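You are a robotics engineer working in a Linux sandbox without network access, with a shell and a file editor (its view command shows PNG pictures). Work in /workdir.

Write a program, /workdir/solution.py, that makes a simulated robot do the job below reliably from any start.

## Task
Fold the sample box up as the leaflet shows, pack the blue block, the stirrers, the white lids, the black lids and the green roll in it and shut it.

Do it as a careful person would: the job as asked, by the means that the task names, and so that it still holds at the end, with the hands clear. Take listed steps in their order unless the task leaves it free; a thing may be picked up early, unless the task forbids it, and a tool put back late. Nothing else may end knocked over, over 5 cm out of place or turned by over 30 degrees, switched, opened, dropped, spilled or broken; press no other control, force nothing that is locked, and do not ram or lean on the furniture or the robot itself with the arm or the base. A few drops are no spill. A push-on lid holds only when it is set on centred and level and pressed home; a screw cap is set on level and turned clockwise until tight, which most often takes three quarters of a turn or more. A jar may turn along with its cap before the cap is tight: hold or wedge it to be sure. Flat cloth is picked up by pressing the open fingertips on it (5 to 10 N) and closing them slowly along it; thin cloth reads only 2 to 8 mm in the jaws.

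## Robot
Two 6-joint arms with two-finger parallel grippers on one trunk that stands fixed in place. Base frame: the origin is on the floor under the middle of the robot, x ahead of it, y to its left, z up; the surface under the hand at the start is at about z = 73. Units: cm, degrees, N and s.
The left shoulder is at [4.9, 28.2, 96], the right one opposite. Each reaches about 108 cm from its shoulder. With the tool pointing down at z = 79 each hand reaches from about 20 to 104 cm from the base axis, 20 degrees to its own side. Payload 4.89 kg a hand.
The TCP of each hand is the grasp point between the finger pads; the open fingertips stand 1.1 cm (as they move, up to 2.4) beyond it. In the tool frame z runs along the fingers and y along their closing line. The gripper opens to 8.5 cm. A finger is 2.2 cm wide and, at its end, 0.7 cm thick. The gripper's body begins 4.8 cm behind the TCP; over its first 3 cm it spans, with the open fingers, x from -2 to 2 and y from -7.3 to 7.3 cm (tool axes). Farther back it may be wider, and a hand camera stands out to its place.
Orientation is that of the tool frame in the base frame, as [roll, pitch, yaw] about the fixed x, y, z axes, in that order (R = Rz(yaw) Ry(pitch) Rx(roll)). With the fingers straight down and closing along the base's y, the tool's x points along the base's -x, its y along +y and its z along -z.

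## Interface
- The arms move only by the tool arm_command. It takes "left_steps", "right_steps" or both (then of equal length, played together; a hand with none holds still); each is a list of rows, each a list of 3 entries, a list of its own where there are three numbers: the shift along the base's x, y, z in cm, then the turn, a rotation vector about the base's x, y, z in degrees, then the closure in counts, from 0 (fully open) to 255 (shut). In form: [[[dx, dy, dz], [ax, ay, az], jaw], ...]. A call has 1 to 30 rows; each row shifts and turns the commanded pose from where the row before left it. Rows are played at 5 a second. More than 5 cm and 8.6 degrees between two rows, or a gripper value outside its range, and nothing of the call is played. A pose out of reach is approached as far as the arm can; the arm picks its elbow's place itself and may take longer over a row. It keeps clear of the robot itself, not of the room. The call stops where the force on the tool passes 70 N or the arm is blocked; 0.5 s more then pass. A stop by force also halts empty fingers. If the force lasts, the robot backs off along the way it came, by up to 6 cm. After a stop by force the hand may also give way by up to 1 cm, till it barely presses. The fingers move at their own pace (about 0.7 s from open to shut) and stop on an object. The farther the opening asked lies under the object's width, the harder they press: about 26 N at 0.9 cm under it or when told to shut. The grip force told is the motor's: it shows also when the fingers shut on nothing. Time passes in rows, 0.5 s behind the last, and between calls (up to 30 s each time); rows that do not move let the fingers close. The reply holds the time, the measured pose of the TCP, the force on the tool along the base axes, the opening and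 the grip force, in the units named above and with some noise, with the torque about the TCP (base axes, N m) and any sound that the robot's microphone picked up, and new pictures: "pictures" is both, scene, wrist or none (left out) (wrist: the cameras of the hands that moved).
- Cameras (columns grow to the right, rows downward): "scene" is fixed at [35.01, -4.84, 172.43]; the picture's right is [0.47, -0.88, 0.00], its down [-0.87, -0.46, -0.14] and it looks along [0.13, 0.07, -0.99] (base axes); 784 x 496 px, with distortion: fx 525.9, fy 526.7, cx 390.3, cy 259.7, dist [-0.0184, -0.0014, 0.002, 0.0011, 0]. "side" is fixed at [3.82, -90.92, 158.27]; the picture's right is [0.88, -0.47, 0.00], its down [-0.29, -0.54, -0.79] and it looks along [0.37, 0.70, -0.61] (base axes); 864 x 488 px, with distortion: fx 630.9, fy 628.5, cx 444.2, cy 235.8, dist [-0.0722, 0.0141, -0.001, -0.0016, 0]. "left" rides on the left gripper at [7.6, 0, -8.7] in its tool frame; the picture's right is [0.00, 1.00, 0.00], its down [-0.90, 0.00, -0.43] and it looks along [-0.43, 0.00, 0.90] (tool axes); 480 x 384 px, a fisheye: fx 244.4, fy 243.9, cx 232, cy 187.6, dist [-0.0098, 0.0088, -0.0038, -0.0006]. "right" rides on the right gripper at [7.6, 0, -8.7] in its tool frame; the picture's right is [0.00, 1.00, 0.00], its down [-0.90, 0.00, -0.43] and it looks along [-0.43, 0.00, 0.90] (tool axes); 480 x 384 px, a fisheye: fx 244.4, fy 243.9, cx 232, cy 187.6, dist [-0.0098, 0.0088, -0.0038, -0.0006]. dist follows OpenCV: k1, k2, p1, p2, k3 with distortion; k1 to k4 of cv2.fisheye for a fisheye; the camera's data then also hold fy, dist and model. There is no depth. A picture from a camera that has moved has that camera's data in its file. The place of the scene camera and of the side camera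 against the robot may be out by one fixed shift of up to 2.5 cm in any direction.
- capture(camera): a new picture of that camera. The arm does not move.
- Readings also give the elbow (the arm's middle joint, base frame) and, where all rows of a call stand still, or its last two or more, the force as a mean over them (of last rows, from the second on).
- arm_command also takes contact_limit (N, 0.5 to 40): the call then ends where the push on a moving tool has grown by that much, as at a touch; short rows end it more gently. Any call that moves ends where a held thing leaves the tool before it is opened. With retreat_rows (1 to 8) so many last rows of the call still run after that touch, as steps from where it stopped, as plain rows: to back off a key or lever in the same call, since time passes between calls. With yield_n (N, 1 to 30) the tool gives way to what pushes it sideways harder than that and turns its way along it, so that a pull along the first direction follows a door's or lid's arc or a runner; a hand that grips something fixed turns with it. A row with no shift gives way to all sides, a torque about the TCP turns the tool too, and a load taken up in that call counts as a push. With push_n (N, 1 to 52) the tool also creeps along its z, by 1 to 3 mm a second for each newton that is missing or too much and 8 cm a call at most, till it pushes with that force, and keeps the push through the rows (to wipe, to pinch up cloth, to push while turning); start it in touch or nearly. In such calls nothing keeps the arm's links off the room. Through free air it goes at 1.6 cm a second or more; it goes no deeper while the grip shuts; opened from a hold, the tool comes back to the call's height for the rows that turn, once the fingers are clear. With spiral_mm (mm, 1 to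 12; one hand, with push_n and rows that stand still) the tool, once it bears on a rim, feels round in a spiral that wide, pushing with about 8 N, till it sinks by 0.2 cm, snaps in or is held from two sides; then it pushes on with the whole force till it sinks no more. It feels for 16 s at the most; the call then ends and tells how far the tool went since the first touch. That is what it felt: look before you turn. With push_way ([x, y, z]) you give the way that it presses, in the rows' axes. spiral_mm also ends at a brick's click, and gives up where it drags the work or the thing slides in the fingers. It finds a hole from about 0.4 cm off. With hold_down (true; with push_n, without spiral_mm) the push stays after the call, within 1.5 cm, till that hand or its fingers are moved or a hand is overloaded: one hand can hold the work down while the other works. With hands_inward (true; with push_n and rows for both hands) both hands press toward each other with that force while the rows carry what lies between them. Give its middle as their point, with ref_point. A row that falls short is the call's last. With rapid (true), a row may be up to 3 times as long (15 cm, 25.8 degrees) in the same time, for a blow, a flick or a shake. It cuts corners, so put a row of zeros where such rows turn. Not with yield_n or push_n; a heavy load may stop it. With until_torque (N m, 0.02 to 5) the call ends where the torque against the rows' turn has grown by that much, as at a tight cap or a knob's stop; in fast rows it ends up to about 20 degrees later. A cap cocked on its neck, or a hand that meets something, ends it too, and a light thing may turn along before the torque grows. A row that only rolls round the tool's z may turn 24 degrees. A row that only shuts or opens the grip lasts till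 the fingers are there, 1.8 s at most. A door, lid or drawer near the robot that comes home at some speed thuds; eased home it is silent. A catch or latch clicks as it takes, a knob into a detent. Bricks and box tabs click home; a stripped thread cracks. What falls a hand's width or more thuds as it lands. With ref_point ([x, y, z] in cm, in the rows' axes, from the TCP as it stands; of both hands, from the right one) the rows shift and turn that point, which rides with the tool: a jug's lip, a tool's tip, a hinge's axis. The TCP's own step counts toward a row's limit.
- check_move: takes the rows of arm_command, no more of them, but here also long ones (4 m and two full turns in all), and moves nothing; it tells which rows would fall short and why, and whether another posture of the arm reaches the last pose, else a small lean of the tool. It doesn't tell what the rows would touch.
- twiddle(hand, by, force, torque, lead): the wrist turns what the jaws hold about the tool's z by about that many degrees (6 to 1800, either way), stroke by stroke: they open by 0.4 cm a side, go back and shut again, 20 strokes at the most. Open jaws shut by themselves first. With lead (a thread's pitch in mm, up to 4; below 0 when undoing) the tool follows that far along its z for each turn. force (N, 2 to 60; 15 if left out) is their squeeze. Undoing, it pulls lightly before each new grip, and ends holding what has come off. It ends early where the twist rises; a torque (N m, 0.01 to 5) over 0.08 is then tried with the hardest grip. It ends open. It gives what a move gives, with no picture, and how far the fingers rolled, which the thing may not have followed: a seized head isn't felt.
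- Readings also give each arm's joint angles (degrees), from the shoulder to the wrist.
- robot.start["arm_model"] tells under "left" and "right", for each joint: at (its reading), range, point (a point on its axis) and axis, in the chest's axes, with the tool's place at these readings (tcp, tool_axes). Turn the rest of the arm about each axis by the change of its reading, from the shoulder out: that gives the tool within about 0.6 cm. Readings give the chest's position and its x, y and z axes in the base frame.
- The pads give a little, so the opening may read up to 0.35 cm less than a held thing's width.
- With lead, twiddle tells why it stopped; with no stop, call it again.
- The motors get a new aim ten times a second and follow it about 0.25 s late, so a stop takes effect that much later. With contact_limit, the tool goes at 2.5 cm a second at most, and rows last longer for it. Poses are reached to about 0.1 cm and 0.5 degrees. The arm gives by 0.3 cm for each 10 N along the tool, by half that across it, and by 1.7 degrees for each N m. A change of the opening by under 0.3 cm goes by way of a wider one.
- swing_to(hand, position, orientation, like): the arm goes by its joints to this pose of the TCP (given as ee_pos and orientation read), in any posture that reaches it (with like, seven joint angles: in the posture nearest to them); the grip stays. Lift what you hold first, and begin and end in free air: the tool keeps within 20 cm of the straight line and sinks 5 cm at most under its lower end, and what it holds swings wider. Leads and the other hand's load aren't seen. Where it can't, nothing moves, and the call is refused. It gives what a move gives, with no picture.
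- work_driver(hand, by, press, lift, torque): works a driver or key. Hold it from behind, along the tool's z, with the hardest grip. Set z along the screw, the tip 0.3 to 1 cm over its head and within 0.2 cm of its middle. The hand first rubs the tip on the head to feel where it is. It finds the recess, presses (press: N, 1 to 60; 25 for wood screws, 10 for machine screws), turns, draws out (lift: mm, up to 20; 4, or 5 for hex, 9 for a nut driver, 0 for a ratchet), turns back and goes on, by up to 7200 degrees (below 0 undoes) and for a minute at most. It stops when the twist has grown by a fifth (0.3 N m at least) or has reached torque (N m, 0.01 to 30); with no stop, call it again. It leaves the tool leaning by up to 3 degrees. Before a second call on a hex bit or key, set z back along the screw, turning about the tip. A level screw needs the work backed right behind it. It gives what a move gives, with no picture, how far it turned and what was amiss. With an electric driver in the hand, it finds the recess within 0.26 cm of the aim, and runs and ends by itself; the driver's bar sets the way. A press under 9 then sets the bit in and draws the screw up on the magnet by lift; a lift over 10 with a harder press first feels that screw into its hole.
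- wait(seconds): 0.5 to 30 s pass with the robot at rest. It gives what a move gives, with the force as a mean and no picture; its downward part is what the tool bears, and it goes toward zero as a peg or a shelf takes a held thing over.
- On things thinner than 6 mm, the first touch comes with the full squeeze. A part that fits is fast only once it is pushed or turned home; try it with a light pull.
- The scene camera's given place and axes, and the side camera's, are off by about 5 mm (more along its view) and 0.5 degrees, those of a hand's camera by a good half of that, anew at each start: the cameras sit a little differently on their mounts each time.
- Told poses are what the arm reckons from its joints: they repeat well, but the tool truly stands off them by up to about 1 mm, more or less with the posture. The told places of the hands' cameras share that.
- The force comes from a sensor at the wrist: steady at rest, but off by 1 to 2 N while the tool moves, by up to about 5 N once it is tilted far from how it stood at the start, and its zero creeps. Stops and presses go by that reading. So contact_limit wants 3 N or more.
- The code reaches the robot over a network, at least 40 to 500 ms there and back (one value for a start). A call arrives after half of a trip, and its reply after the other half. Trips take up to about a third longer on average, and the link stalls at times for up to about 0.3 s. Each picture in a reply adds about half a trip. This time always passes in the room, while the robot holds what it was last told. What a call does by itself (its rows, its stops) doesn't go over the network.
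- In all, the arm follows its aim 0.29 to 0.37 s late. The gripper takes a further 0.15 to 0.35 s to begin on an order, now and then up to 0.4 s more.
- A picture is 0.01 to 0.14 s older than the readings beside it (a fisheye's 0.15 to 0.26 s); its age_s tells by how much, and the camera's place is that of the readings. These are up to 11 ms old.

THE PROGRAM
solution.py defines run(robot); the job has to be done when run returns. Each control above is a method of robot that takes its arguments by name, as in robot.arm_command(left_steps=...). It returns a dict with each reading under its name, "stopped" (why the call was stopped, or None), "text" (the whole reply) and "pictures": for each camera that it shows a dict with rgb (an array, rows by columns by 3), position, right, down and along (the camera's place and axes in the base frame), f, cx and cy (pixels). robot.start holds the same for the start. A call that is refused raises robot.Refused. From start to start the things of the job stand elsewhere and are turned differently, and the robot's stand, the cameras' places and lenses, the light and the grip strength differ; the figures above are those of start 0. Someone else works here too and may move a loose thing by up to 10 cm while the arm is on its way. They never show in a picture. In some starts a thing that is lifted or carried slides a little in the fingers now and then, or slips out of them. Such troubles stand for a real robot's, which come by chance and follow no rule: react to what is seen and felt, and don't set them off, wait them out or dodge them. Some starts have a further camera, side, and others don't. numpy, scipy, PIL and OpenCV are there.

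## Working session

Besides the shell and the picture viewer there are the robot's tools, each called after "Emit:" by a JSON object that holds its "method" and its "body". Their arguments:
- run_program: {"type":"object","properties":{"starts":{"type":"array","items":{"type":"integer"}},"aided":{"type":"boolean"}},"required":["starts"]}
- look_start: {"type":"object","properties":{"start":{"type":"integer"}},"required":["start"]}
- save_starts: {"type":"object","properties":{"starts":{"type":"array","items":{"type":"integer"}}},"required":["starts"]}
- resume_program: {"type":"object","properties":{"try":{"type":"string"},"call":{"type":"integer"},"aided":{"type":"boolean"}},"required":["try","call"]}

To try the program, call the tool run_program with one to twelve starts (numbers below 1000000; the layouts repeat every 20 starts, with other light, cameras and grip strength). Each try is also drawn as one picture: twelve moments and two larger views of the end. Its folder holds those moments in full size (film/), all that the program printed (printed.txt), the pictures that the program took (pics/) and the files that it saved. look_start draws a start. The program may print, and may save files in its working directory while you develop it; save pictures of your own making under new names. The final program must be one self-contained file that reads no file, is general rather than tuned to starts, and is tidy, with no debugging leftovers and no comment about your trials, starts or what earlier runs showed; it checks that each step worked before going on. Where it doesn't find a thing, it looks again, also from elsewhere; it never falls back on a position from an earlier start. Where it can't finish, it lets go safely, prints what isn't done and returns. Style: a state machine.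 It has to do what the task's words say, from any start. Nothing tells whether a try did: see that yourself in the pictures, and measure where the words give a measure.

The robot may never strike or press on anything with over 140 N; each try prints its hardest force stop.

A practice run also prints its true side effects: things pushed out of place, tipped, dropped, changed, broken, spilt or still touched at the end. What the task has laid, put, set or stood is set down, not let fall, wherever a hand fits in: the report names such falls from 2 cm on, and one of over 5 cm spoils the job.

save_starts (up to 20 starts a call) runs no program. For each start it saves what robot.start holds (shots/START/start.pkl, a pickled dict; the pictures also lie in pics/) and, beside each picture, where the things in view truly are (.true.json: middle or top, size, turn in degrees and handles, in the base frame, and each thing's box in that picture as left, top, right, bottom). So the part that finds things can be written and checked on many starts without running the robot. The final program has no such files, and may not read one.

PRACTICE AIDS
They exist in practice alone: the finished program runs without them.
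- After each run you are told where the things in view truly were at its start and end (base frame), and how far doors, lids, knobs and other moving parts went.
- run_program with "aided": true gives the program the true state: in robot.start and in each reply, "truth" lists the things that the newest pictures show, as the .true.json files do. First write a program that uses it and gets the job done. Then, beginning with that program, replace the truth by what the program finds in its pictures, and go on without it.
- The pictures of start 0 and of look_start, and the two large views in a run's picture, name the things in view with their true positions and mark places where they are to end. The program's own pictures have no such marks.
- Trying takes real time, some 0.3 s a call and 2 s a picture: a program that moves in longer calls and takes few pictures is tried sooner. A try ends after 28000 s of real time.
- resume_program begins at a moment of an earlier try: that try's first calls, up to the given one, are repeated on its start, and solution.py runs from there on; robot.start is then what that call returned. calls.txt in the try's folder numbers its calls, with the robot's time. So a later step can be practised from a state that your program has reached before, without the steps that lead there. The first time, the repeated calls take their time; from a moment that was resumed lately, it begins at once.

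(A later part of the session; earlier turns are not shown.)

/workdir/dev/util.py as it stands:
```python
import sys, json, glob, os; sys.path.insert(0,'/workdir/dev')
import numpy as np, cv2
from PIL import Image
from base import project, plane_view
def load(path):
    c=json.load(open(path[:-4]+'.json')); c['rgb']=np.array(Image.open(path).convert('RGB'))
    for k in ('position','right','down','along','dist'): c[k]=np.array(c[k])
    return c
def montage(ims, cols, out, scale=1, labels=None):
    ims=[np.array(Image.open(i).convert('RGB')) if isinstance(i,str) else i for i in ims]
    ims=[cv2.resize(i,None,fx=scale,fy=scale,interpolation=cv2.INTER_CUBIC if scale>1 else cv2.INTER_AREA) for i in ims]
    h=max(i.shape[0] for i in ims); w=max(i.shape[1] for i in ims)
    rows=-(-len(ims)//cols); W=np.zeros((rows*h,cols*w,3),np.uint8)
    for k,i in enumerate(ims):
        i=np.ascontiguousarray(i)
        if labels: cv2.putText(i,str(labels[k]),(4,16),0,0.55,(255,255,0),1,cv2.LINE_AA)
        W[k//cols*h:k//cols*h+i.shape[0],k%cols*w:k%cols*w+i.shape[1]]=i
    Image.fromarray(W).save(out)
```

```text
truly, at the start (base frame, cm): sample box middle [46.6, -6.4, 73.1], turned -105.0 degrees; blue block middle [66.7, 8.3, 73.8], turned -51.0 degrees; sample box inside top [46.8, -6.4, 73.3], turned -105.0 degrees; stirrers middle [47.2, -36.1, 73.8], turned 150.0 degrees; white lids middle [32.8, 12.4, 73.8], turned 165.0 degrees; black lids middle [57.4, -34.9, 73.8], turned 96.0 degrees; green roll middle [42.9, 14.2, 73.8], turned -2.0 degrees; sample box right lid wing middle [62.9, -22.2, 73.1], turned to 0.0 degrees (shut 90.0, open 0.0); leaflet middle [73.6, -61.5, 86.3], turned -90.0 degrees; brass thumb nut middle [47.7, -55.7, 79.9], turned -90.0 degrees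; sample box right back ear middle [53.1, -20.6, 73.1], turned to 0.0 degrees (shut 90.0, open 0.0); sample box left back ear middle [59.4, 2.5, 73.1], turned to 0.0 degrees (shut 90.0, open 0.0); sample box left side middle [49.8, 5.2, 73.1], turned to 0.0 degrees (shut 90.0, open 0.0); yellow bridge middle [47.7, -61.5, 78.6], turned -90.0 degrees; rusty wheel middle [39.7, -44.5, 74.1], turned -90.0 degrees; folded blue t-shirt middle [48.1, 35.8, 75.9], turned -89.0 degrees
truly, at the end (base frame, cm): sample box middle [46.6, -6.4, 73.1], turned -105.0 degrees; blue block middle [66.7, 8.3, 73.8], turned -51.0 degrees; sample box inside top [46.8, -6.4, 73.3], turned -105.0 degrees; stirrers middle [47.2, -36.1, 73.8], turned 150.0 degrees; white lids middle [32.8, 12.4, 73.8], turned 165.0 degrees; black lids middle [57.4, -34.9, 73.8], turned 96.0 degrees; green roll middle [42.9, 14.2, 73.8], turned -2.0 degrees; sample box left back ear middle [59.4, 2.5, 73.1], turned to 0.0 degrees (shut 90.0, open 0.0); sample box left lid wing middle [68.7, -1.0, 73.1], turned to 0.0 degrees (shut 90.0, open 0.0); rusty wheel middle [39.7, -44.5, 74.1], turned -90.0 degrees; sample box right back ear middle [53.1, -20.6, 73.1], turned to 0.0 degrees (shut 90.0, open 0.0); sample box left side middle [49.8, 5.2, 73.1], turned to 0.0 degrees (shut 90.0, open 0.0); brass thumb nut middle [47.7, -55.7, 79.9], turned -90.0 degrees; sample box right side middle [43.5, -18.0, 73.1], turned to 0.0 degrees (shut 90.0, open 0.0); sample box lid middle [65.5, -11.6, 73.1], turned to 0.0 degrees (shut 90.0, open 0.0); sample box back wall middle [56.3, -9.1, 73.1], turned to -0.0 degrees (shut 90.0, open 0.0)
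truly, parts that move: sample box right lid wing turns from 90 (shut) to 0 (open) degrees: 0 at the start, 0 to 0 on the way, 0 at the end; sample box right back ear turns from 90 (shut) to 0 (open) degrees: 0 at the start, 0 to 0 on the way, 0 at the end; sample box left back ear turns from 90 (shut) to 0 (open) degrees: 0 at the start, 0 to 0 on the way, 0 at the end; sample box left side turns from 90 (shut) to 0 (open) degrees: 0 at the start, 0 to 0 on the way, 0 at the end; sample box right side turns from 90 (shut) to 0 (open) degrees: 0 at the start, 0 to 0 on the way, 0 at the end; sample box back wall turns from 90 (shut) to 0 (open) degrees: -0 at the start, -0 to -0 on the way, -0 at the end; sample box left front ear turns from 90 (shut) to 0 (open) degrees: -0 at the start, -0 to -0 on the way, -0 at the end; sample box right front ear turns from 90 (shut) to 0 (open) degrees: -0 at the start, -0 to -0 on the way, -0 at the end

start 24: the program ran to its end; ended at 9 s after 3 calls; force stops 0; side effects: none; picture: runs/023_start24/film.png
truly, at the start (base frame, cm): sample box middle [42.5, 1.1, 73.1], turned -89.0 degrees; blue block middle [62.1, 22.0, 73.8], turned 149.0 degrees; sample box inside top [42.7, 1.1, 73.3], turned -89.0 degrees; stirrers middle [27.8, -20.6, 73.8], turned 146.0 degrees; white lids middle [26.8, 22.0, 73.8], turned -41.0 degrees; black lids middle [47.7, -26.2, 73.8], turned 142.0 degrees; green roll middle [42.0, 21.1, 73.8], turned -106.0 degrees; sample box right back ear middle [52.6, -10.7, 73.1], turned to 0.0 degrees (shut 90.0, open 0.0); sample box right lid wing middle [62.5, -9.6, 73.1], turned to 0.0 degrees (shut 90.0, open 0.0); sample box right side middle [42.7, -10.9, 73.1],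 turned to 0.0 degrees (shut 90.0, open 0.0); sample box back wall middle [52.5, 1.3, 73.1], turned to -0.0 degrees (shut 90.0, open 0.0); folded blue t-shirt middle [43.1, 45.8, 75.9], turned -89.0 degrees; sample box lid middle [62.0, 1.4, 73.1], turned to 0.0 degrees (shut 90.0, open 0.0); folded red t-shirt middle [43.8, 46.1, 73.9], turned -91.0 degrees; sample box left back ear middle [52.3, 13.3, 73.1], turned to 0.0 degrees (shut 90.0, open 0.0); sample box right front ear middle [32.4, -11.0, 73.1], turned to -0.0 degrees (shut 90.0, open 0.0)
truly, at the end (base frame, cm): sample box middle [42.5, 1.1, 73.1], turned -89.0 degrees; blue block middle [62.1, 22.0, 73.8], turned 149.0 degrees; sample box inside top [42.7, 1.1, 73.3], turned -89.0 degrees; stirrers middle [27.8, -20.6, 73.8], turned 146.0 degrees; white lids middle [26.8, 22.0, 73.8], turned -41.0 degrees; black lids middle [47.7, -26.2, 73.8], turned 142.0 degrees; green roll middle [42.0, 21.1, 73.8], turned -106.0 degrees; sample box left side middle [42.3, 13.1, 73.1], turned to 0.0 degrees (shut 90.0, open 0.0); sample box left front ear middle [32.1, 13.0, 73.1], turned to -0.0 degrees (shut 90.0, open 0.0); sample box left back ear middle [52.3, 13.3, 73.1], turned to 0.0 degrees (shut 90.0, open 0.0); rusty wheel middle [34.7, -34.5, 74.1], turned -90.0 degrees; sample box right side middle [42.7, -10.9, 73.1], turned to 0.0 degrees (shut 90.0, open 0.0); sample box right back ear middle [52.6, -10.7, 73.1], turned to 0.0 degrees (shut 90.0, open 0.0); brass thumb nut middle [42.7, -45.7, 79.9], turned -90.0 degrees; sample box right front ear middle [32.4, -11.0, 73.1], turned to -0.0 degrees (shut 90.0, open 0.0); sample box left lid wing middle [62.2, 12.4, 73.1], turned to 0.0 degrees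 (shut 90.0, open 0.0)
truly, parts that move: sample box right back ear turns from 90 (shut) to 0 (open) degrees: 0 at the start, 0 to 0 on the way, 0 at the end; sample box right lid wing turns from 90 (shut) to 0 (open) degrees: 0 at the start, 0 to 0 on the way, 0 at the end; sample box right side turns from 90 (shut) to 0 (open) degrees: 0 at the start, 0 to 0 on the way, 0 at the end; sample box back wall turns from 90 (shut) to 0 (open) degrees: -0 at the start, -0 to -0 on the way, -0 at the end; sample box lid turns from 90 (shut) to 0 (open) degrees: 0 at the start, 0 to 0 on the way, 0 at the end; sample box left back ear turns from 90 (shut) to 0 (open) degrees: 0 at the start, 0 to 0 on the way, 0 at the end; sample box right front ear turns from 90 (shut) to 0 (open) degrees: -0 at the start, -0 to -0 on the way, -0 at the end; sample box left side turns from 90 (shut) to 0 (open) degrees: 0 at the start, 0 to 0 on the way, 0 at the end

start 25: the program ran to its end; ended at 10 s after 3 calls; force stops 0; side effects: none; picture: runs/023_start25/film.png
truly, at the start (base frame, cm): sample box middle [55.7, 3.4, 73.1], turned -77.0 degrees; blue block middle [71.6, 27.1, 73.8], turned 0.0 degrees; sample box inside top [55.9, 3.4, 73.3], turned -77.0 degrees; stirrers middle [47.8, -21.6, 73.8], turned 160.0 degrees; white lids middle [38.4, 21.1, 73.8], turned 91.0 degrees; black lids middle [72.6, -16.2, 73.8], turned -63.0 degrees; green roll middle [59.5, 25.5, 73.8], turned 111.0 degrees; folded blue t-shirt middle [58.1, 50.8, 75.9], turned -89.0 degrees; brass thumb nut middle [57.7, -40.7, 79.9], turned -90.0 degrees; folded red t-shirt middle [58.8, 51.1, 73.9], turned -91.0 degrees; sample box left back ear middle [62.8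, 17.3, 73.1], turned to 0.0 degrees (shut 90.0, open 0.0); sample box left lid wing middle [72.7, 18.4, 73.1], turned to 0.0 degrees (shut 90.0, open 0.0); rusty wheel middle [49.7, -29.5, 74.1], turned -90.0 degrees; yellow bridge middle [57.7, -46.5, 78.6], turned -90.0 degrees; sample box right side middle [58.3, -8.4, 73.1], turned to 0.0 degrees (shut 90.0, open 0.0); sample box right back ear middle [68.1, -6.2, 73.1], turned to 0.0 degrees (shut 90.0, open 0.0)
truly, at the end (base frame, cm): sample box middle [55.7, 3.4, 73.1], turned -77.0 degrees; blue block middle [71.6, 27.1, 73.8], turned 0.0 degrees; sample box inside top [55.9, 3.4, 73.3], turned -77.0 degrees; stirrers middle [47.8, -21.6, 73.8], turned 160.0 degrees; white lids middle [38.4, 21.1, 73.8], turned 91.0 degrees; black lids middle [72.6, -16.2, 73.8], turned -63.0 degrees; green roll middle [59.5, 25.5, 73.8], turned 111.0 degrees; sample box left back ear middle [62.8, 17.3, 73.1], turned to 0.0 degrees (shut 90.0, open 0.0); sample box right back ear middle [68.1, -6.2, 73.1], turned to 0.0 degrees (shut 90.0, open 0.0); sample box left side middle [53.1, 15.1, 73.1], turned to 0.0 degrees (shut 90.0, open 0.0); sample box right lid wing middle [77.5, -3.0, 73.1], turned to 0.0 degrees (shut 90.0, open 0.0); sample box left lid wing middle [72.7, 18.4, 73.1], turned to 0.0 degrees (shut 90.0, open 0.0); sample box right side middle [58.3, -8.4, 73.1], turned to 0.0 degrees (shut 90.0, open 0.0); sample box left front ear middle [43.1, 12.9, 73.1], turned to -0.0 degrees (shut 90.0, open 0.0); sample box back wall middle [65.5, 5.6, 73.1], turned to -0.0 degrees (shut 90.0, open 0.0); sample box lid middle [74.8, 7.6, 73.1], turned to 0.0 degrees (shut 90.0, open 0.0)
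truly, parts that move: sample box left back ear turns from 90 (shut) to 0 (open) degrees: 0 at the start, 0 to 0 on the way, 0 at the end; sample box left lid wing turns from 90 (shut) to 0 (open) degrees: 0 at the start, 0 to 0 on the way, 0 at the end; sample box right side turns from 90 (shut) to 0 (open) degrees: 0 at the start, 0 to 0 on the way, 0 at the end; sample box right back ear turns from 90 (shut) to 0 (open) degrees: 0 at the start, 0 to 0 on the way, 0 at the end; sample box left side turns from 90 (shut) to 0 (open) degrees: 0 at the start, 0 to 0 on the way, 0 at the end; sample box right front ear turns from 90 (shut) to 0 (open) degrees: -0 at the start, -0 to -0 on the way, -0 at the end; sample box left front ear turns from 90 (shut) to 0 (open) degrees: -0 at the start, -0 to -0 on the way, -0 at the end; sample box front wall turns from 90 (shut) to 0 (open) degrees: -0 at the start, -0 to -0 on the way, -0 at the end

start 26: the program ran to its end; ended at 11 s after 3 calls; force stops 0; side effects: none; picture: runs/023_start26/film.png
truly, at the start (base frame, cm): sample box middle [54.2, -3.7, 73.1], turned -84.0 degrees; blue block middle [72.3, 19.2, 73.8], turned -20.0 degrees; sample box inside top [54.3, -3.7, 73.3], turned -84.0 degrees; stirrers middle [44.6, -25.2, 73.8], turned 100.0 degrees; white lids middle [41.2, 22.1, 73.8], turned -164.0 degrees; black lids middle [59.3, -25.9, 73.8], turned -64.0 degrees; green roll middle [58.3, 17.4, 73.8], turned 78.0 degrees; brass thumb nut middle [57.7, -45.7, 79.9], turned -90.0 degrees; yellow bridge middle [57.7, -51.5, 78.6], turned -90.0 degrees; folded blue t-shirt middle [58.0, 45.8, 75.9], turned -89.0 degrees; rusty wheel middle [49.7, -34.5, 74.1], turned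 -90.0 degrees; new wheel middle [57.7, -51.5, 76.9], turned -90.0 degrees; folded red t-shirt middle [58.7, 46.1, 73.9], turned -91.0 degrees; leaflet middle [83.6, -51.5, 86.3], turned -90.0 degrees; brass thumb nut middle [57.7, -57.3, 79.9], turned -90.0 degrees; sample box right back ear middle [65.4, -14.6, 73.1], turned to 0.0 degrees (shut 90.0, open 0.0)
truly, at the end (base frame, cm): sample box middle [54.2, -3.7, 73.1], turned -84.0 degrees; blue block middle [72.3, 19.2, 73.8], turned -20.0 degrees; sample box inside top [54.3, -3.7, 73.3], turned -84.0 degrees; stirrers middle [44.6, -25.2, 73.8], turned 100.0 degrees; white lids middle [41.2, 22.1, 73.8], turned -164.0 degrees; black lids middle [59.3, -25.9, 73.8], turned -64.0 degrees; green roll middle [58.3, 17.4, 73.8], turned 78.0 degrees; sample box right front ear middle [45.3, -16.8, 73.1], turned to -0.0 degrees (shut 90.0, open 0.0); sample box left back ear middle [62.7, 9.3, 73.1], turned to 0.0 degrees (shut 90.0, open 0.0); rusty wheel middle [49.7, -34.5, 74.1], turned -90.0 degrees; sample box left side middle [52.8, 8.2, 73.1], turned to 0.0 degrees (shut 90.0, open 0.0); sample box right side middle [55.5, -15.7, 73.1], turned to 0.0 degrees (shut 90.0, open 0.0); sample box left lid wing middle [72.6, 9.4, 73.1], turned to 0.0 degrees (shut 90.0, open 0.0); sample box left front ear middle [42.6, 7.0, 73.1], turned to -0.0 degrees (shut 90.0, open 0.0); sample box wall top middle [41.5, -5.2, 73.1], turned to -0.0 degrees (shut 90.0, open 0.0); sample box front wall middle [44.2, -4.9, 73.1], turned to -0.0 degrees (shut 90.0, open 0.0)
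truly, parts that move: sample box right back ear turns from 90 (shut) to 0 (open) degrees: 0 at the start, 0 to 0 on the way, 0 at the end; sample box right front ear turns from 90 (shut) to 0 (open) degrees: -0 at the start, -0 to -0 on the way, -0 at the end; sample box right side turns from 90 (shut) to 0 (open) degrees: 0 at the start, 0 to 0 on the way, 0 at the end; sample box left side turns from 90 (shut) to 0 (open) degrees: 0 at the start, 0 to 0 on the way, 0 at the end; sample box left front ear turns from 90 (shut) to 0 (open) degrees: -0 at the start, -0 to -0 on the way, -0 at the end; sample box front wall turns from 90 (shut) to 0 (open) degrees: -0 at the start, -0 to -0 on the way, -0 at the end; sample box left back ear turns from 90 (shut) to 0 (open) degrees: 0 at the start, 0 to 0 on the way, 0 at the end; sample box wall top turns from 90 (shut) to 0 (open) degrees: -0 at the start, -0 to -0 on the way, -0 at the end

start 27: the program ran to its end; ended at 10 s after 3 calls; force stops 0; side effects: none; picture: runs/023_start27/film.png
truly, at the start (base frame, cm): sample box middle [66.3, -0.8, 73.1], turned 89.0 degrees; blue block middle [68.5, 20.9, 73.8], turned -132.0 degrees; sample box inside top [66.1, -0.8, 73.3], turned 89.0 degrees; stirrers middle [51.4, -21.8, 73.8], turned -169.0 degrees; white lids middle [43.9, 20.6, 73.8], turned 157.0 degrees; black lids middle [63.4, -23.8, 73.8], turned 20.0 degrees; green roll middle [52.2, 19.7, 73.8], turned 37.0 degrees; brass thumb nut middle [57.7, -45.7, 79.9], turned -90.0 degrees; rusty wheel middle [49.7, -34.5, 74.1], turned -90.0 degrees; sample box right side middle [66.4, 11.2, 73.1], turned to 0.0 degrees (shut 90.0, open 0.0); sample box right back ear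 middle [56.5, 11.3, 73.1], turned to 0.0 degrees (shut 90.0, open 0.0); sample box left back ear middle [56.2, -12.6, 73.1], turned to 0.0 degrees (shut 90.0, open 0.0); sample box left side middle [66.1, -12.8, 73.1], turned to 0.0 degrees (shut 90.0, open 0.0); sample box right front ear middle [76.7, 11.1, 73.1], turned to -0.0 degrees (shut 90.0, open 0.0); sample box left lid wing middle [46.3, -11.5, 73.1], turned to 0.0 degrees (shut 90.0, open 0.0); sample box right lid wing middle [46.6, 10.5, 73.1], turned to 0.0 degrees (shut 90.0, open 0.0)
truly, at the end (base frame, cm): sample box middle [66.3, -0.8, 73.1], turned 89.0 degrees; blue block middle [68.5, 20.9, 73.8], turned -132.0 degrees; sample box inside top [66.1, -0.8, 73.3], turned 89.0 degrees; stirrers middle [51.4, -21.8, 73.8], turned -169.0 degrees; white lids middle [43.9, 20.6, 73.8], turned 157.0 degrees; black lids middle [63.4, -23.8, 73.8], turned 20.0 degrees; green roll middle [52.2, 19.7, 73.8], turned 37.0 degrees; sample box right lid wing middle [46.6, 10.5, 73.1], turned to 0.0 degrees (shut 90.0, open 0.0); sample box left side middle [66.1, -12.8, 73.1], turned to 0.0 degrees (shut 90.0, open 0.0); sample box left back ear middle [56.2, -12.6, 73.1], turned to 0.0 degrees (shut 90.0, open 0.0); sample box right back ear middle [56.5, 11.3, 73.1], turned to 0.0 degrees (shut 90.0, open 0.0); sample box left front ear middle [76.4, -12.9, 73.1], turned to -0.0 degrees (shut 90.0, open 0.0); rusty wheel middle [49.7, -34.5, 74.1], turned -90.0 degrees; brass thumb nut middle [57.7, -45.7, 79.9], turned -90.0 degrees; sample box left lid wing middle [46.3, -11.5, 73.1], turned to 0.0 degrees (shut 90.0, open 0.0); sample box lid middle [46.8, -0.5, 73.1], turned to 0.0 degrees (shut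 90.0, open 0.0)
truly, parts that move: sample box right side turns from 90 (shut) to 0 (open) degrees: 0 at the start, 0 to 0 on the way, 0 at the end; sample box right back ear turns from 90 (shut) to 0 (open) degrees: 0 at the start, 0 to 0 on the way, 0 at the end; sample box left back ear turns from 90 (shut) to 0 (open) degrees: 0 at the start, 0 to 0 on the way, 0 at the end; sample box left side turns from 90 (shut) to 0 (open) degrees: 0 at the start, 0 to 0 on the way, 0 at the end; sample box right front ear turns from 90 (shut) to 0 (open) degrees: -0 at the start, -0 to -0 on the way, -0 at the end; sample box left lid wing turns from 90 (shut) to 0 (open) degrees: 0 at the start, 0 to 0 on the way, 0 at the end; sample box right lid wing turns from 90 (shut) to 0 (open) degrees: 0 at the start, 0 to 0 on the way, 0 at the end; sample box lid turns from 90 (shut) to 0 (open) degrees: 0 at the start, 0 to 0 on the way, 0 at the end

start 28: the program ran to its end; ended at 10 s after 3 calls; force stops 0; side effects: none; picture: runs/023_start28/film.png
truly, at the start (base frame, cm): sample box middle [42.2, 1.0, 73.1], turned -90.0 degrees; blue block middle [54.2, 20.9, 73.8], turned 31.0 degrees; sample box inside top [42.4, 1.0, 73.3], turned -90.0 degrees; stirrers middle [53.8, -25.6, 73.8], turned -140.0 degrees; white lids middle [33.4, 20.3, 73.8], turned -160.0 degrees; black lids middle [37.3, -22.3, 73.8], turned -55.0 degrees; green roll middle [44.7, 21.7, 73.8], turned -155.0 degrees; sample box right lid wing middle [62.1, -9.9, 73.1], turned to 0.0 degrees (shut 90.0, open 0.0); sample box right back ear middle [52.3, -11.0, 73.1], turned to 0.0 degrees (shut 90.0, open 0.0); folded blue t-shirt middle [48.1, 45.8, 75.9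], turned -89.0 degrees; brass thumb nut middle [47.7, -45.7, 79.9], turned -90.0 degrees; leaflet middle [73.6, -51.5, 86.3], turned -90.0 degrees; folded red t-shirt middle [48.8, 46.1, 73.9], turned -91.0 degrees; sample box left back ear middle [52.2, 13.0, 73.1], turned to 0.0 degrees (shut 90.0, open 0.0); sample box lid middle [61.8, 1.1, 73.1], turned to 0.0 degrees (shut 90.0, open 0.0); sample box right side middle [42.3, -11.0, 73.1], turned to 0.0 degrees (shut 90.0, open 0.0)
truly, at the end (base frame, cm): sample box middle [42.2, 1.0, 73.1], turned -90.0 degrees; blue block middle [54.2, 20.9, 73.8], turned 31.0 degrees; sample box inside top [42.4, 1.0, 73.3], turned -90.0 degrees; stirrers middle [53.8, -25.6, 73.8], turned -140.0 degrees; white lids middle [33.4, 20.3, 73.8], turned -160.0 degrees; black lids middle [37.3, -22.3, 73.8], turned -55.0 degrees; green roll middle [44.7, 21.7, 73.8], turned -155.0 degrees; sample box left side middle [42.2, 13.0, 73.1], turned to 0.0 degrees (shut 90.0, open 0.0); sample box left back ear middle [52.2, 13.0, 73.1], turned to 0.0 degrees (shut 90.0, open 0.0); sample box right back ear middle [52.3, -11.0, 73.1], turned to 0.0 degrees (shut 90.0, open 0.0); sample box left front ear middle [31.9, 12.9, 73.1], turned to -0.0 degrees (shut 90.0, open 0.0); rusty wheel middle [39.7, -34.5, 74.1], turned -90.0 degrees; sample box right lid wing middle [62.1, -9.9, 73.1], turned to 0.0 degrees (shut 90.0, open 0.0); sample box right side middle [42.3, -11.0, 73.1], turned to 0.0 degrees (shut 90.0, open 0.0); brass thumb nut middle [47.7, -45.7, 79.9], turned -90.0 degrees; sample box left lid wing middle [62.0, 12.1, 73.1], turned to 0.0 degrees (shut 90.0, open 0.0)
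truly, parts that move: sample box right lid wing turns from 90 (shut) to 0 (open) degrees: 0 at the start, 0 to 0 on the way, 0 at the end; sample box right back ear turns from 90 (shut) to 0 (open) degrees: 0 at the start, 0 to 0 on the way, 0 at the end; sample box left back ear turns from 90 (shut) to 0 (open) degrees: 0 at the start, 0 to 0 on the way, 0 at the end; sample box lid turns from 90 (shut) to 0 (open) degrees: 0 at the start, 0 to 0 on the way, 0 at the end; sample box right side turns from 90 (shut) to 0 (open) degrees: 0 at the start, 0 to 0 on the way, 0 at the end; sample box left side turns from 90 (shut) to 0 (open) degrees: 0 at the start, 0 to 0 on the way, 0 at the end; sample box left lid wing turns from 90 (shut) to 0 (open) degrees: 0 at the start, 0 to 0 on the way, 0 at the end; sample box back wall turns from 90 (shut) to 0 (open) degrees: -0 at the start, -0 to -0 on the way, -0 at the end

start 29: the program ran to its end; ended at 9 s after 3 calls; force stops 0; side effects: none; picture: runs/023_start29/film.png
truly, at the start (base frame, cm): sample box middle [51.5, -2.7, 73.1], turned -89.0 degrees; blue block middle [75.1, 20.0, 73.8], turned 71.0 degrees; sample box inside top [51.7, -2.7, 73.3], turned -89.0 degrees; stirrers middle [38.3, -24.1, 73.8], turned 81.0 degrees; white lids middle [39.4, 21.3, 73.8], turned 131.0 degrees; black lids middle [59.1, -23.5, 73.8], turned -46.0 degrees; green roll middle [63.7, 17.4, 73.8], turned 37.0 degrees; sample box right back ear middle [61.8, -14.5, 73.1], turned to 0.0 degrees (shut 90.0, open 0.0); sample box right side middle [51.8, -14.7, 73.1], turned to 0.0 degrees (shut 90.0, open 0.0); sample box right lid wing middle [71.6, -13.2, 73.1], turned to 0.0 degrees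 (shut 90.0, open 0.0); brass thumb nut middle [52.7, -45.7, 79.9], turned -90.0 degrees; rusty wheel middle [44.7, -34.5, 74.1], turned -90.0 degrees; sample box back wall middle [61.5, -2.5, 73.1], turned to -0.0 degrees (shut 90.0, open 0.0); sample box right front ear middle [41.6, -15.0, 73.1], turned to -0.0 degrees (shut 90.0, open 0.0); sample box lid middle [71.0, -2.2, 73.1], turned to 0.0 degrees (shut 90.0, open 0.0); yellow bridge middle [52.7, -51.5, 78.6], turned -90.0 degrees
truly, at the end (base frame, cm): sample box middle [51.5, -2.7, 73.1], turned -89.0 degrees; blue block middle [75.1, 20.0, 73.8], turned 71.0 degrees; sample box inside top [51.7, -2.7, 73.3], turned -89.0 degrees; stirrers middle [38.3, -24.1, 73.8], turned 81.0 degrees; white lids middle [39.4, 21.3, 73.8], turned 131.0 degrees; black lids middle [59.1, -23.5, 73.8], turned -46.0 degrees; green roll middle [63.7, 17.4, 73.8], turned 37.0 degrees; sample box left back ear middle [61.2, 9.5, 73.1], turned to 0.0 degrees (shut 90.0, open 0.0); sample box right back ear middle [61.8, -14.5, 73.1], turned to 0.0 degrees (shut 90.0, open 0.0); sample box left lid wing middle [71.1, 8.8, 73.1], turned to 0.0 degrees (shut 90.0, open 0.0); sample box right side middle [51.8, -14.7, 73.1], turned to 0.0 degrees (shut 90.0, open 0.0); sample box left side middle [51.2, 9.3, 73.1], turned to 0.0 degrees (shut 90.0, open 0.0); sample box right lid wing middle [71.6, -13.2, 73.1], turned to 0.0 degrees (shut 90.0, open 0.0); rusty wheel middle [44.7, -34.5, 74.1], turned -90.0 degrees; sample box right front ear middle [41.6, -15.0, 73.1], turned to -0.0 degrees (shut 90.0, open 0.0); sample box back wall middle [61.5, -2.5, 73.1], turned to -0.0 degrees (shut 90.0, open 0.0)
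truly, parts that move: sample box right back ear turns from 90 (shut) to 0 (open) degrees: 0 at the start, 0 to 0 on the way, 0 at the end; sample box right side turns from 90 (shut) to 0 (open) degrees: 0 at the start, 0 to 0 on the way, 0 at the end; sample box right lid wing turns from 90 (shut) to 0 (open) degrees: 0 at the start, 0 to 0 on the way, 0 at the end; sample box back wall turns from 90 (shut) to 0 (open) degrees: -0 at the start, -0 to -0 on the way, -0 at the end; sample box right front ear turns from 90 (shut) to 0 (open) degrees: -0 at the start, -0 to -0 on the way, -0 at the end; sample box lid turns from 90 (shut) to 0 (open) degrees: 0 at the start, 0 to 0 on the way, 0 at the end; sample box left side turns from 90 (shut) to 0 (open) degrees: 0 at the start, 0 to 0 on the way, 0 at the end; sample box left front ear turns from 90 (shut) to 0 (open) degrees: -0 at the start, -0 to -0 on the way, -0 at the end

start 30: the program ran to its end; ended at 12 s after 3 calls; force stops 0; side effects: none; picture: runs/023_start30/film.png
truly, at the start (base frame, cm): sample box middle [39.3, 6.0, 73.1], turned -89.0 degrees; blue block middle [64.1, 25.5, 73.8], turned -12.0 degrees; sample box inside top [39.4, 6.0, 73.3], turned -89.0 degrees; stirrers middle [30.4, -18.4, 73.8], turned 114.0 degrees; white lids middle [27.5, 26.4, 73.8], turned -149.0 degrees; black lids middle [43.6, -17.6, 73.8], turned 4.0 degrees; green roll middle [37.5, 26.8, 73.8], turned -75.0 degrees; sample box right lid wing middle [59.2, -4.7, 73.1], turned to 0.0 degrees (shut 90.0, open 0.0); leaflet middle [83.0, 7.6, 86.3], turned -88.0 degrees; sample box right back ear middle [49.4, -5.8, 73.1], turned to 0.0 degrees (shut 90.0, open 0.0); sample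 box left lid wing middle [58.9, 17.3, 73.1], turned to 0.0 degrees (shut 90.0, open 0.0); sample box lid flap middle [67.8, 6.5, 73.1], turned to 0.0 degrees (shut 90.0, open 0.0); sample box lid middle [58.8, 6.3, 73.1], turned to 0.0 degrees (shut 90.0, open 0.0); sample box left back ear middle [49.0, 18.2, 73.1], turned to 0.0 degrees (shut 90.0, open 0.0); folded blue t-shirt middle [43.0, 50.8, 75.9], turned -89.0 degrees; sample box back wall middle [49.3, 6.2, 73.1], turned to -0.0 degrees (shut 90.0, open 0.0)
truly, at the end (base frame, cm): sample box middle [39.3, 6.0, 73.1], turned -89.0 degrees; blue block middle [64.1, 25.5, 73.8], turned -12.0 degrees; sample box inside top [39.4, 6.0, 73.3], turned -89.0 degrees; stirrers middle [30.4, -18.4, 73.8], turned 114.0 degrees; white lids middle [27.5, 26.4, 73.8], turned -149.0 degrees; black lids middle [43.6, -17.6, 73.8], turned 4.0 degrees; green roll middle [37.5, 26.8, 73.8], turned -75.0 degrees; sample box left front ear middle [28.8, 17.9, 73.1], turned to -0.0 degrees (shut 90.0, open 0.0); sample box right side middle [39.4, -6.0, 73.1], turned to 0.0 degrees (shut 90.0, open 0.0); sample box right back ear middle [49.4, -5.8, 73.1], turned to 0.0 degrees (shut 90.0, open 0.0); rusty wheel middle [34.7, -29.5, 74.1], turned -90.0 degrees; sample box left side middle [39.1, 18.1, 73.1], turned to 0.0 degrees (shut 90.0, open 0.0); sample box right front ear middle [29.2, -6.1, 73.1], turned to -0.0 degrees (shut 90.0, open 0.0); sample box right lid wing middle [59.2, -4.7, 73.1], turned to 0.0 degrees (shut 90.0, open 0.0); sample box wall top middle [26.5, 5.8, 73.1], turned to -0.0 degrees (shut 90.0, open 0.0); sample box front wall middle [29.2, 5.9, 73.1], turned to -0.0 degrees (shut 90.0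, open 0.0)
truly, parts that move: sample box right lid wing turns from 90 (shut) to 0 (open) degrees: 0 at the start, 0 to 0 on the way, 0 at the end; sample box right back ear turns from 90 (shut) to 0 (open) degrees: 0 at the start, 0 to 0 on the way, 0 at the end; sample box left lid wing turns from 90 (shut) to 0 (open) degrees: 0 at the start, 0 to 0 on the way, 0 at the end; sample box lid flap turns from 90 (shut) to 0 (open) degrees: 0 at the start, 0 to 0 on the way, 0 at the end; sample box lid turns from 90 (shut) to 0 (open) degrees: 0 at the start, 0 to 0 on the way, 0 at the end; sample box left back ear turns from 90 (shut) to 0 (open) degrees: 0 at the start, 0 to 0 on the way, 0 at the end; sample box back wall turns from 90 (shut) to 0 (open) degrees: -0 at the start, -0 to -0 on the way, -0 at the end; sample box left side turns from 90 (shut) to 0 (open) degrees: 0 at the start, 0 to 0 on the way, 0 at the end

start 31: the program ran to its end; ended at 10 s after 3 calls; force stops 0; side effects: none; picture: runs/023_start31/film.png
truly, at the start (base frame, cm): sample box middle [45.7, 3.5, 73.1], turned -90.0 degrees; blue block middle [68.2, 27.1, 73.8], turned 58.0 degrees; sample box inside top [45.8, 3.4, 73.3], turned -90.0 degrees; stirrers middle [38.3, -22.3, 73.8], turned -73.0 degrees; white lids middle [52.6, 24.3, 73.8], turned -61.0 degrees; black lids middle [52.7, -20.1, 73.8], turned 14.0 degrees; green roll middle [35.2, 27.0, 73.8], turned 152.0 degrees; sample box right back ear middle [55.6, -8.6, 73.1], turned to 0.0 degrees (shut 90.0, open 0.0); folded blue t-shirt middle [53.1, 50.8, 75.9], turned -89.0 degrees; sample box right side middle [45.6, -8.6, 73.1], turned to 0.0 degrees (shut 90.0, open 0.0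); sample box right lid wing middle [65.4, -7.6, 73.1], turned to 0.0 degrees (shut 90.0, open 0.0); folded red t-shirt middle [53.8, 51.1, 73.9], turned -91.0 degrees; rusty wheel middle [44.7, -29.5, 74.1], turned -90.0 degrees; sample box back wall middle [55.7, 3.4, 73.1], turned to -0.0 degrees (shut 90.0, open 0.0); brass thumb nut middle [52.7, -40.7, 79.9], turned -90.0 degrees; sample box right front ear middle [35.4, -8.5, 73.1], turned to -0.0 degrees (shut 90.0, open 0.0)
truly, at the end (base frame, cm): sample box middle [45.7, 3.5, 73.1], turned -90.0 degrees; blue block middle [68.2, 27.1, 73.8], turned 58.0 degrees; sample box inside top [45.8, 3.4, 73.3], turned -90.0 degrees; stirrers middle [38.3, -22.3, 73.8], turned -73.0 degrees; white lids middle [52.6, 24.3, 73.8], turned -61.0 degrees; black lids middle [52.7, -20.1, 73.8], turned 14.0 degrees; green roll middle [35.2, 27.0, 73.8], turned 152.0 degrees; rusty wheel middle [44.7, -29.5, 74.1], turned -90.0 degrees; sample box right back ear middle [55.6, -8.6, 73.1], turned to 0.0 degrees (shut 90.0, open 0.0); sample box left lid wing middle [65.6, 14.3, 73.1], turned to 0.0 degrees (shut 90.0, open 0.0); sample box right side middle [45.6, -8.6, 73.1], turned to 0.0 degrees (shut 90.0, open 0.0); sample box left back ear middle [55.7, 15.4, 73.1], turned to 0.0 degrees (shut 90.0, open 0.0); sample box right lid wing middle [65.4, -7.6, 73.1], turned to 0.0 degrees (shut 90.0, open 0.0); brass thumb nut middle [52.7, -40.7, 79.9], turned -90.0 degrees; sample box right front ear middle [35.4, -8.5, 73.1], turned to -0.0 degrees (shut 90.0, open 0.0); sample box back wall middle [55.7, 3.4, 73.1], turned to -0.0 degrees (shut 90.0, open 0.0)
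truly, parts that move: sample box right back ear turns from 90 (shut) to 0 (open) degrees: 0 at the start, 0 to 0 on the way, 0 at the end; sample box right side turns from 90 (shut) to 0 (open) degrees: 0 at the start, 0 to 0 on the way, 0 at the end; sample box right lid wing turns from 90 (shut) to 0 (open) degrees: 0 at the start, 0 to 0 on the way, 0 at the end; sample box back wall turns from 90 (shut) to 0 (open) degrees: -0 at the start, -0 to -0 on the way, -0 at the end; sample box right front ear turns from 90 (shut) to 0 (open) degrees: -0 at the start, -0 to -0 on the way, -0 at the end; sample box left side turns from 90 (shut) to 0 (open) degrees: 0 at the start, 0 to 0 on the way, 0 at the end; sample box left back ear turns from 90 (shut) to 0 (open) degrees: 0 at the start, 0 to 0 on the way, 0 at the end; sample box left front ear turns from 90 (shut) to 0 (open) degrees: -0 at the start, -0 to -0 on the way, -0 at the end
```

```bash
cd /workdir && ./L; ls -la --time-style=full-iso runs | tail -14
```

```text
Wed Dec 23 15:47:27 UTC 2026
/workdir/runs/023_start31
[1]  t=3.6 | L 49.98,19.01,34.01 F-1,1,0 w8.52 | R 50.05,-19.00,34.02 F-0,0,-0 w8.52  box[45.7, 3.5, 73.1] yaw0.0 tilt0
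[2]  t=7.2 | L 51.63,16.46,16.98 F-0,1,0 w8.52 | R 51.71,-9.56,16.99 F0,0,0 w8.52  box[45.7, 3.5, 73.1] yaw0.0 tilt0
[3]  t=9.5 | L 68.11,27.10,7.98 F-1,1,0 w8.52 | R 52.69,-20.10,8.02 F0,1,0 w8.52  box[45.7, 3.5, 73.1] yaw0.0 tilt0
drwxr-xr-x  4 agent agent 4096 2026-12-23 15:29:22.875047792 +0000 021_start4
drwxr-xr-x  4 agent agent 4096 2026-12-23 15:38:40.663071318 +0000 022_start4
drwxr-xr-x  4 agent agent 4096 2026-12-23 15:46:44.111091709 +0000 023_start20
drwxr-xr-x  4 agent agent 4096 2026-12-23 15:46:03.355089990 +0000 023_start21
drwxr-xr-x  4 agent agent 4096 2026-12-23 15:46:37.203091418 +0000 023_start22
drwxr-xr-x  4 agent agent 4096 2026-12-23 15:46:43.343091677 +0000 023_start23
drwxr-xr-x  4 agent agent 4096 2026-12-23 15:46:43.903091701 +0000 023_start24
drwxr-xr-x  4 agent agent 4096 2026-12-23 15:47:21.843093301 +0000 023_start25
drwxr-xr-x  4 agent agent 4096 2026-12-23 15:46:04.795090051 +0000 023_start26
drwxr-xr-x  4 agent agent 4096 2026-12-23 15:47:16.723093085 +0000 023_start27
drwxr-xr-x  4 agent agent 4096 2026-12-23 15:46:04.483090038 +0000 023_start28
drwxr-xr-x  4 agent agent 4096 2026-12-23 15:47:25.251093445 +0000 023_start29
drwxr-xr-x  4 agent agent 4096 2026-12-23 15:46:03.979090017 +0000 023_start30
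drwxr-xr-x  4 agent agent 4096 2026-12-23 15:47:24.095093396 +0000 023_start31
```

```bash
cd /workdir && python3 - <<'EOF'
import sys,pickle; sys.path.insert(0,'dev')
from util import *
ims=[];lab=[]
for s in (20,23,27,30):
    out,_=pickle.load(open(f'runs/023_start{s}/survey.pkl','rb'))
    for tag,p,t in out:
        for h in ('left','right'):
            if (tag,h) in (('A','left'),('A','right'),('B','left'),('D','right')):
                ims.append(p[h]['rgb']); lab.append(f'{s}{tag}{h}')
print({k:v for k,v in p['left'].items() if k!='rgb'})
montage(ims,4,'pics/m.png',0.85,lab)
EOF
```

```text
{'position': array([20.73, 30.28, 90.69]), 'right': array([0.5005, 0.8657, 0.0022]), 'down': array([ 0.7808, -0.4525,  0.431 ]), 'along': array([ 0.3741, -0.2139, -0.9024]), 'f': 244.4, 'cx': 232.0, 'cy': 187.6, 'fy': 243.9, 'dist': array([-0.0098,  0.0088, -0.0038, -0.0006]), 'model': 'fisheye', 'age_s': 0.153}
```

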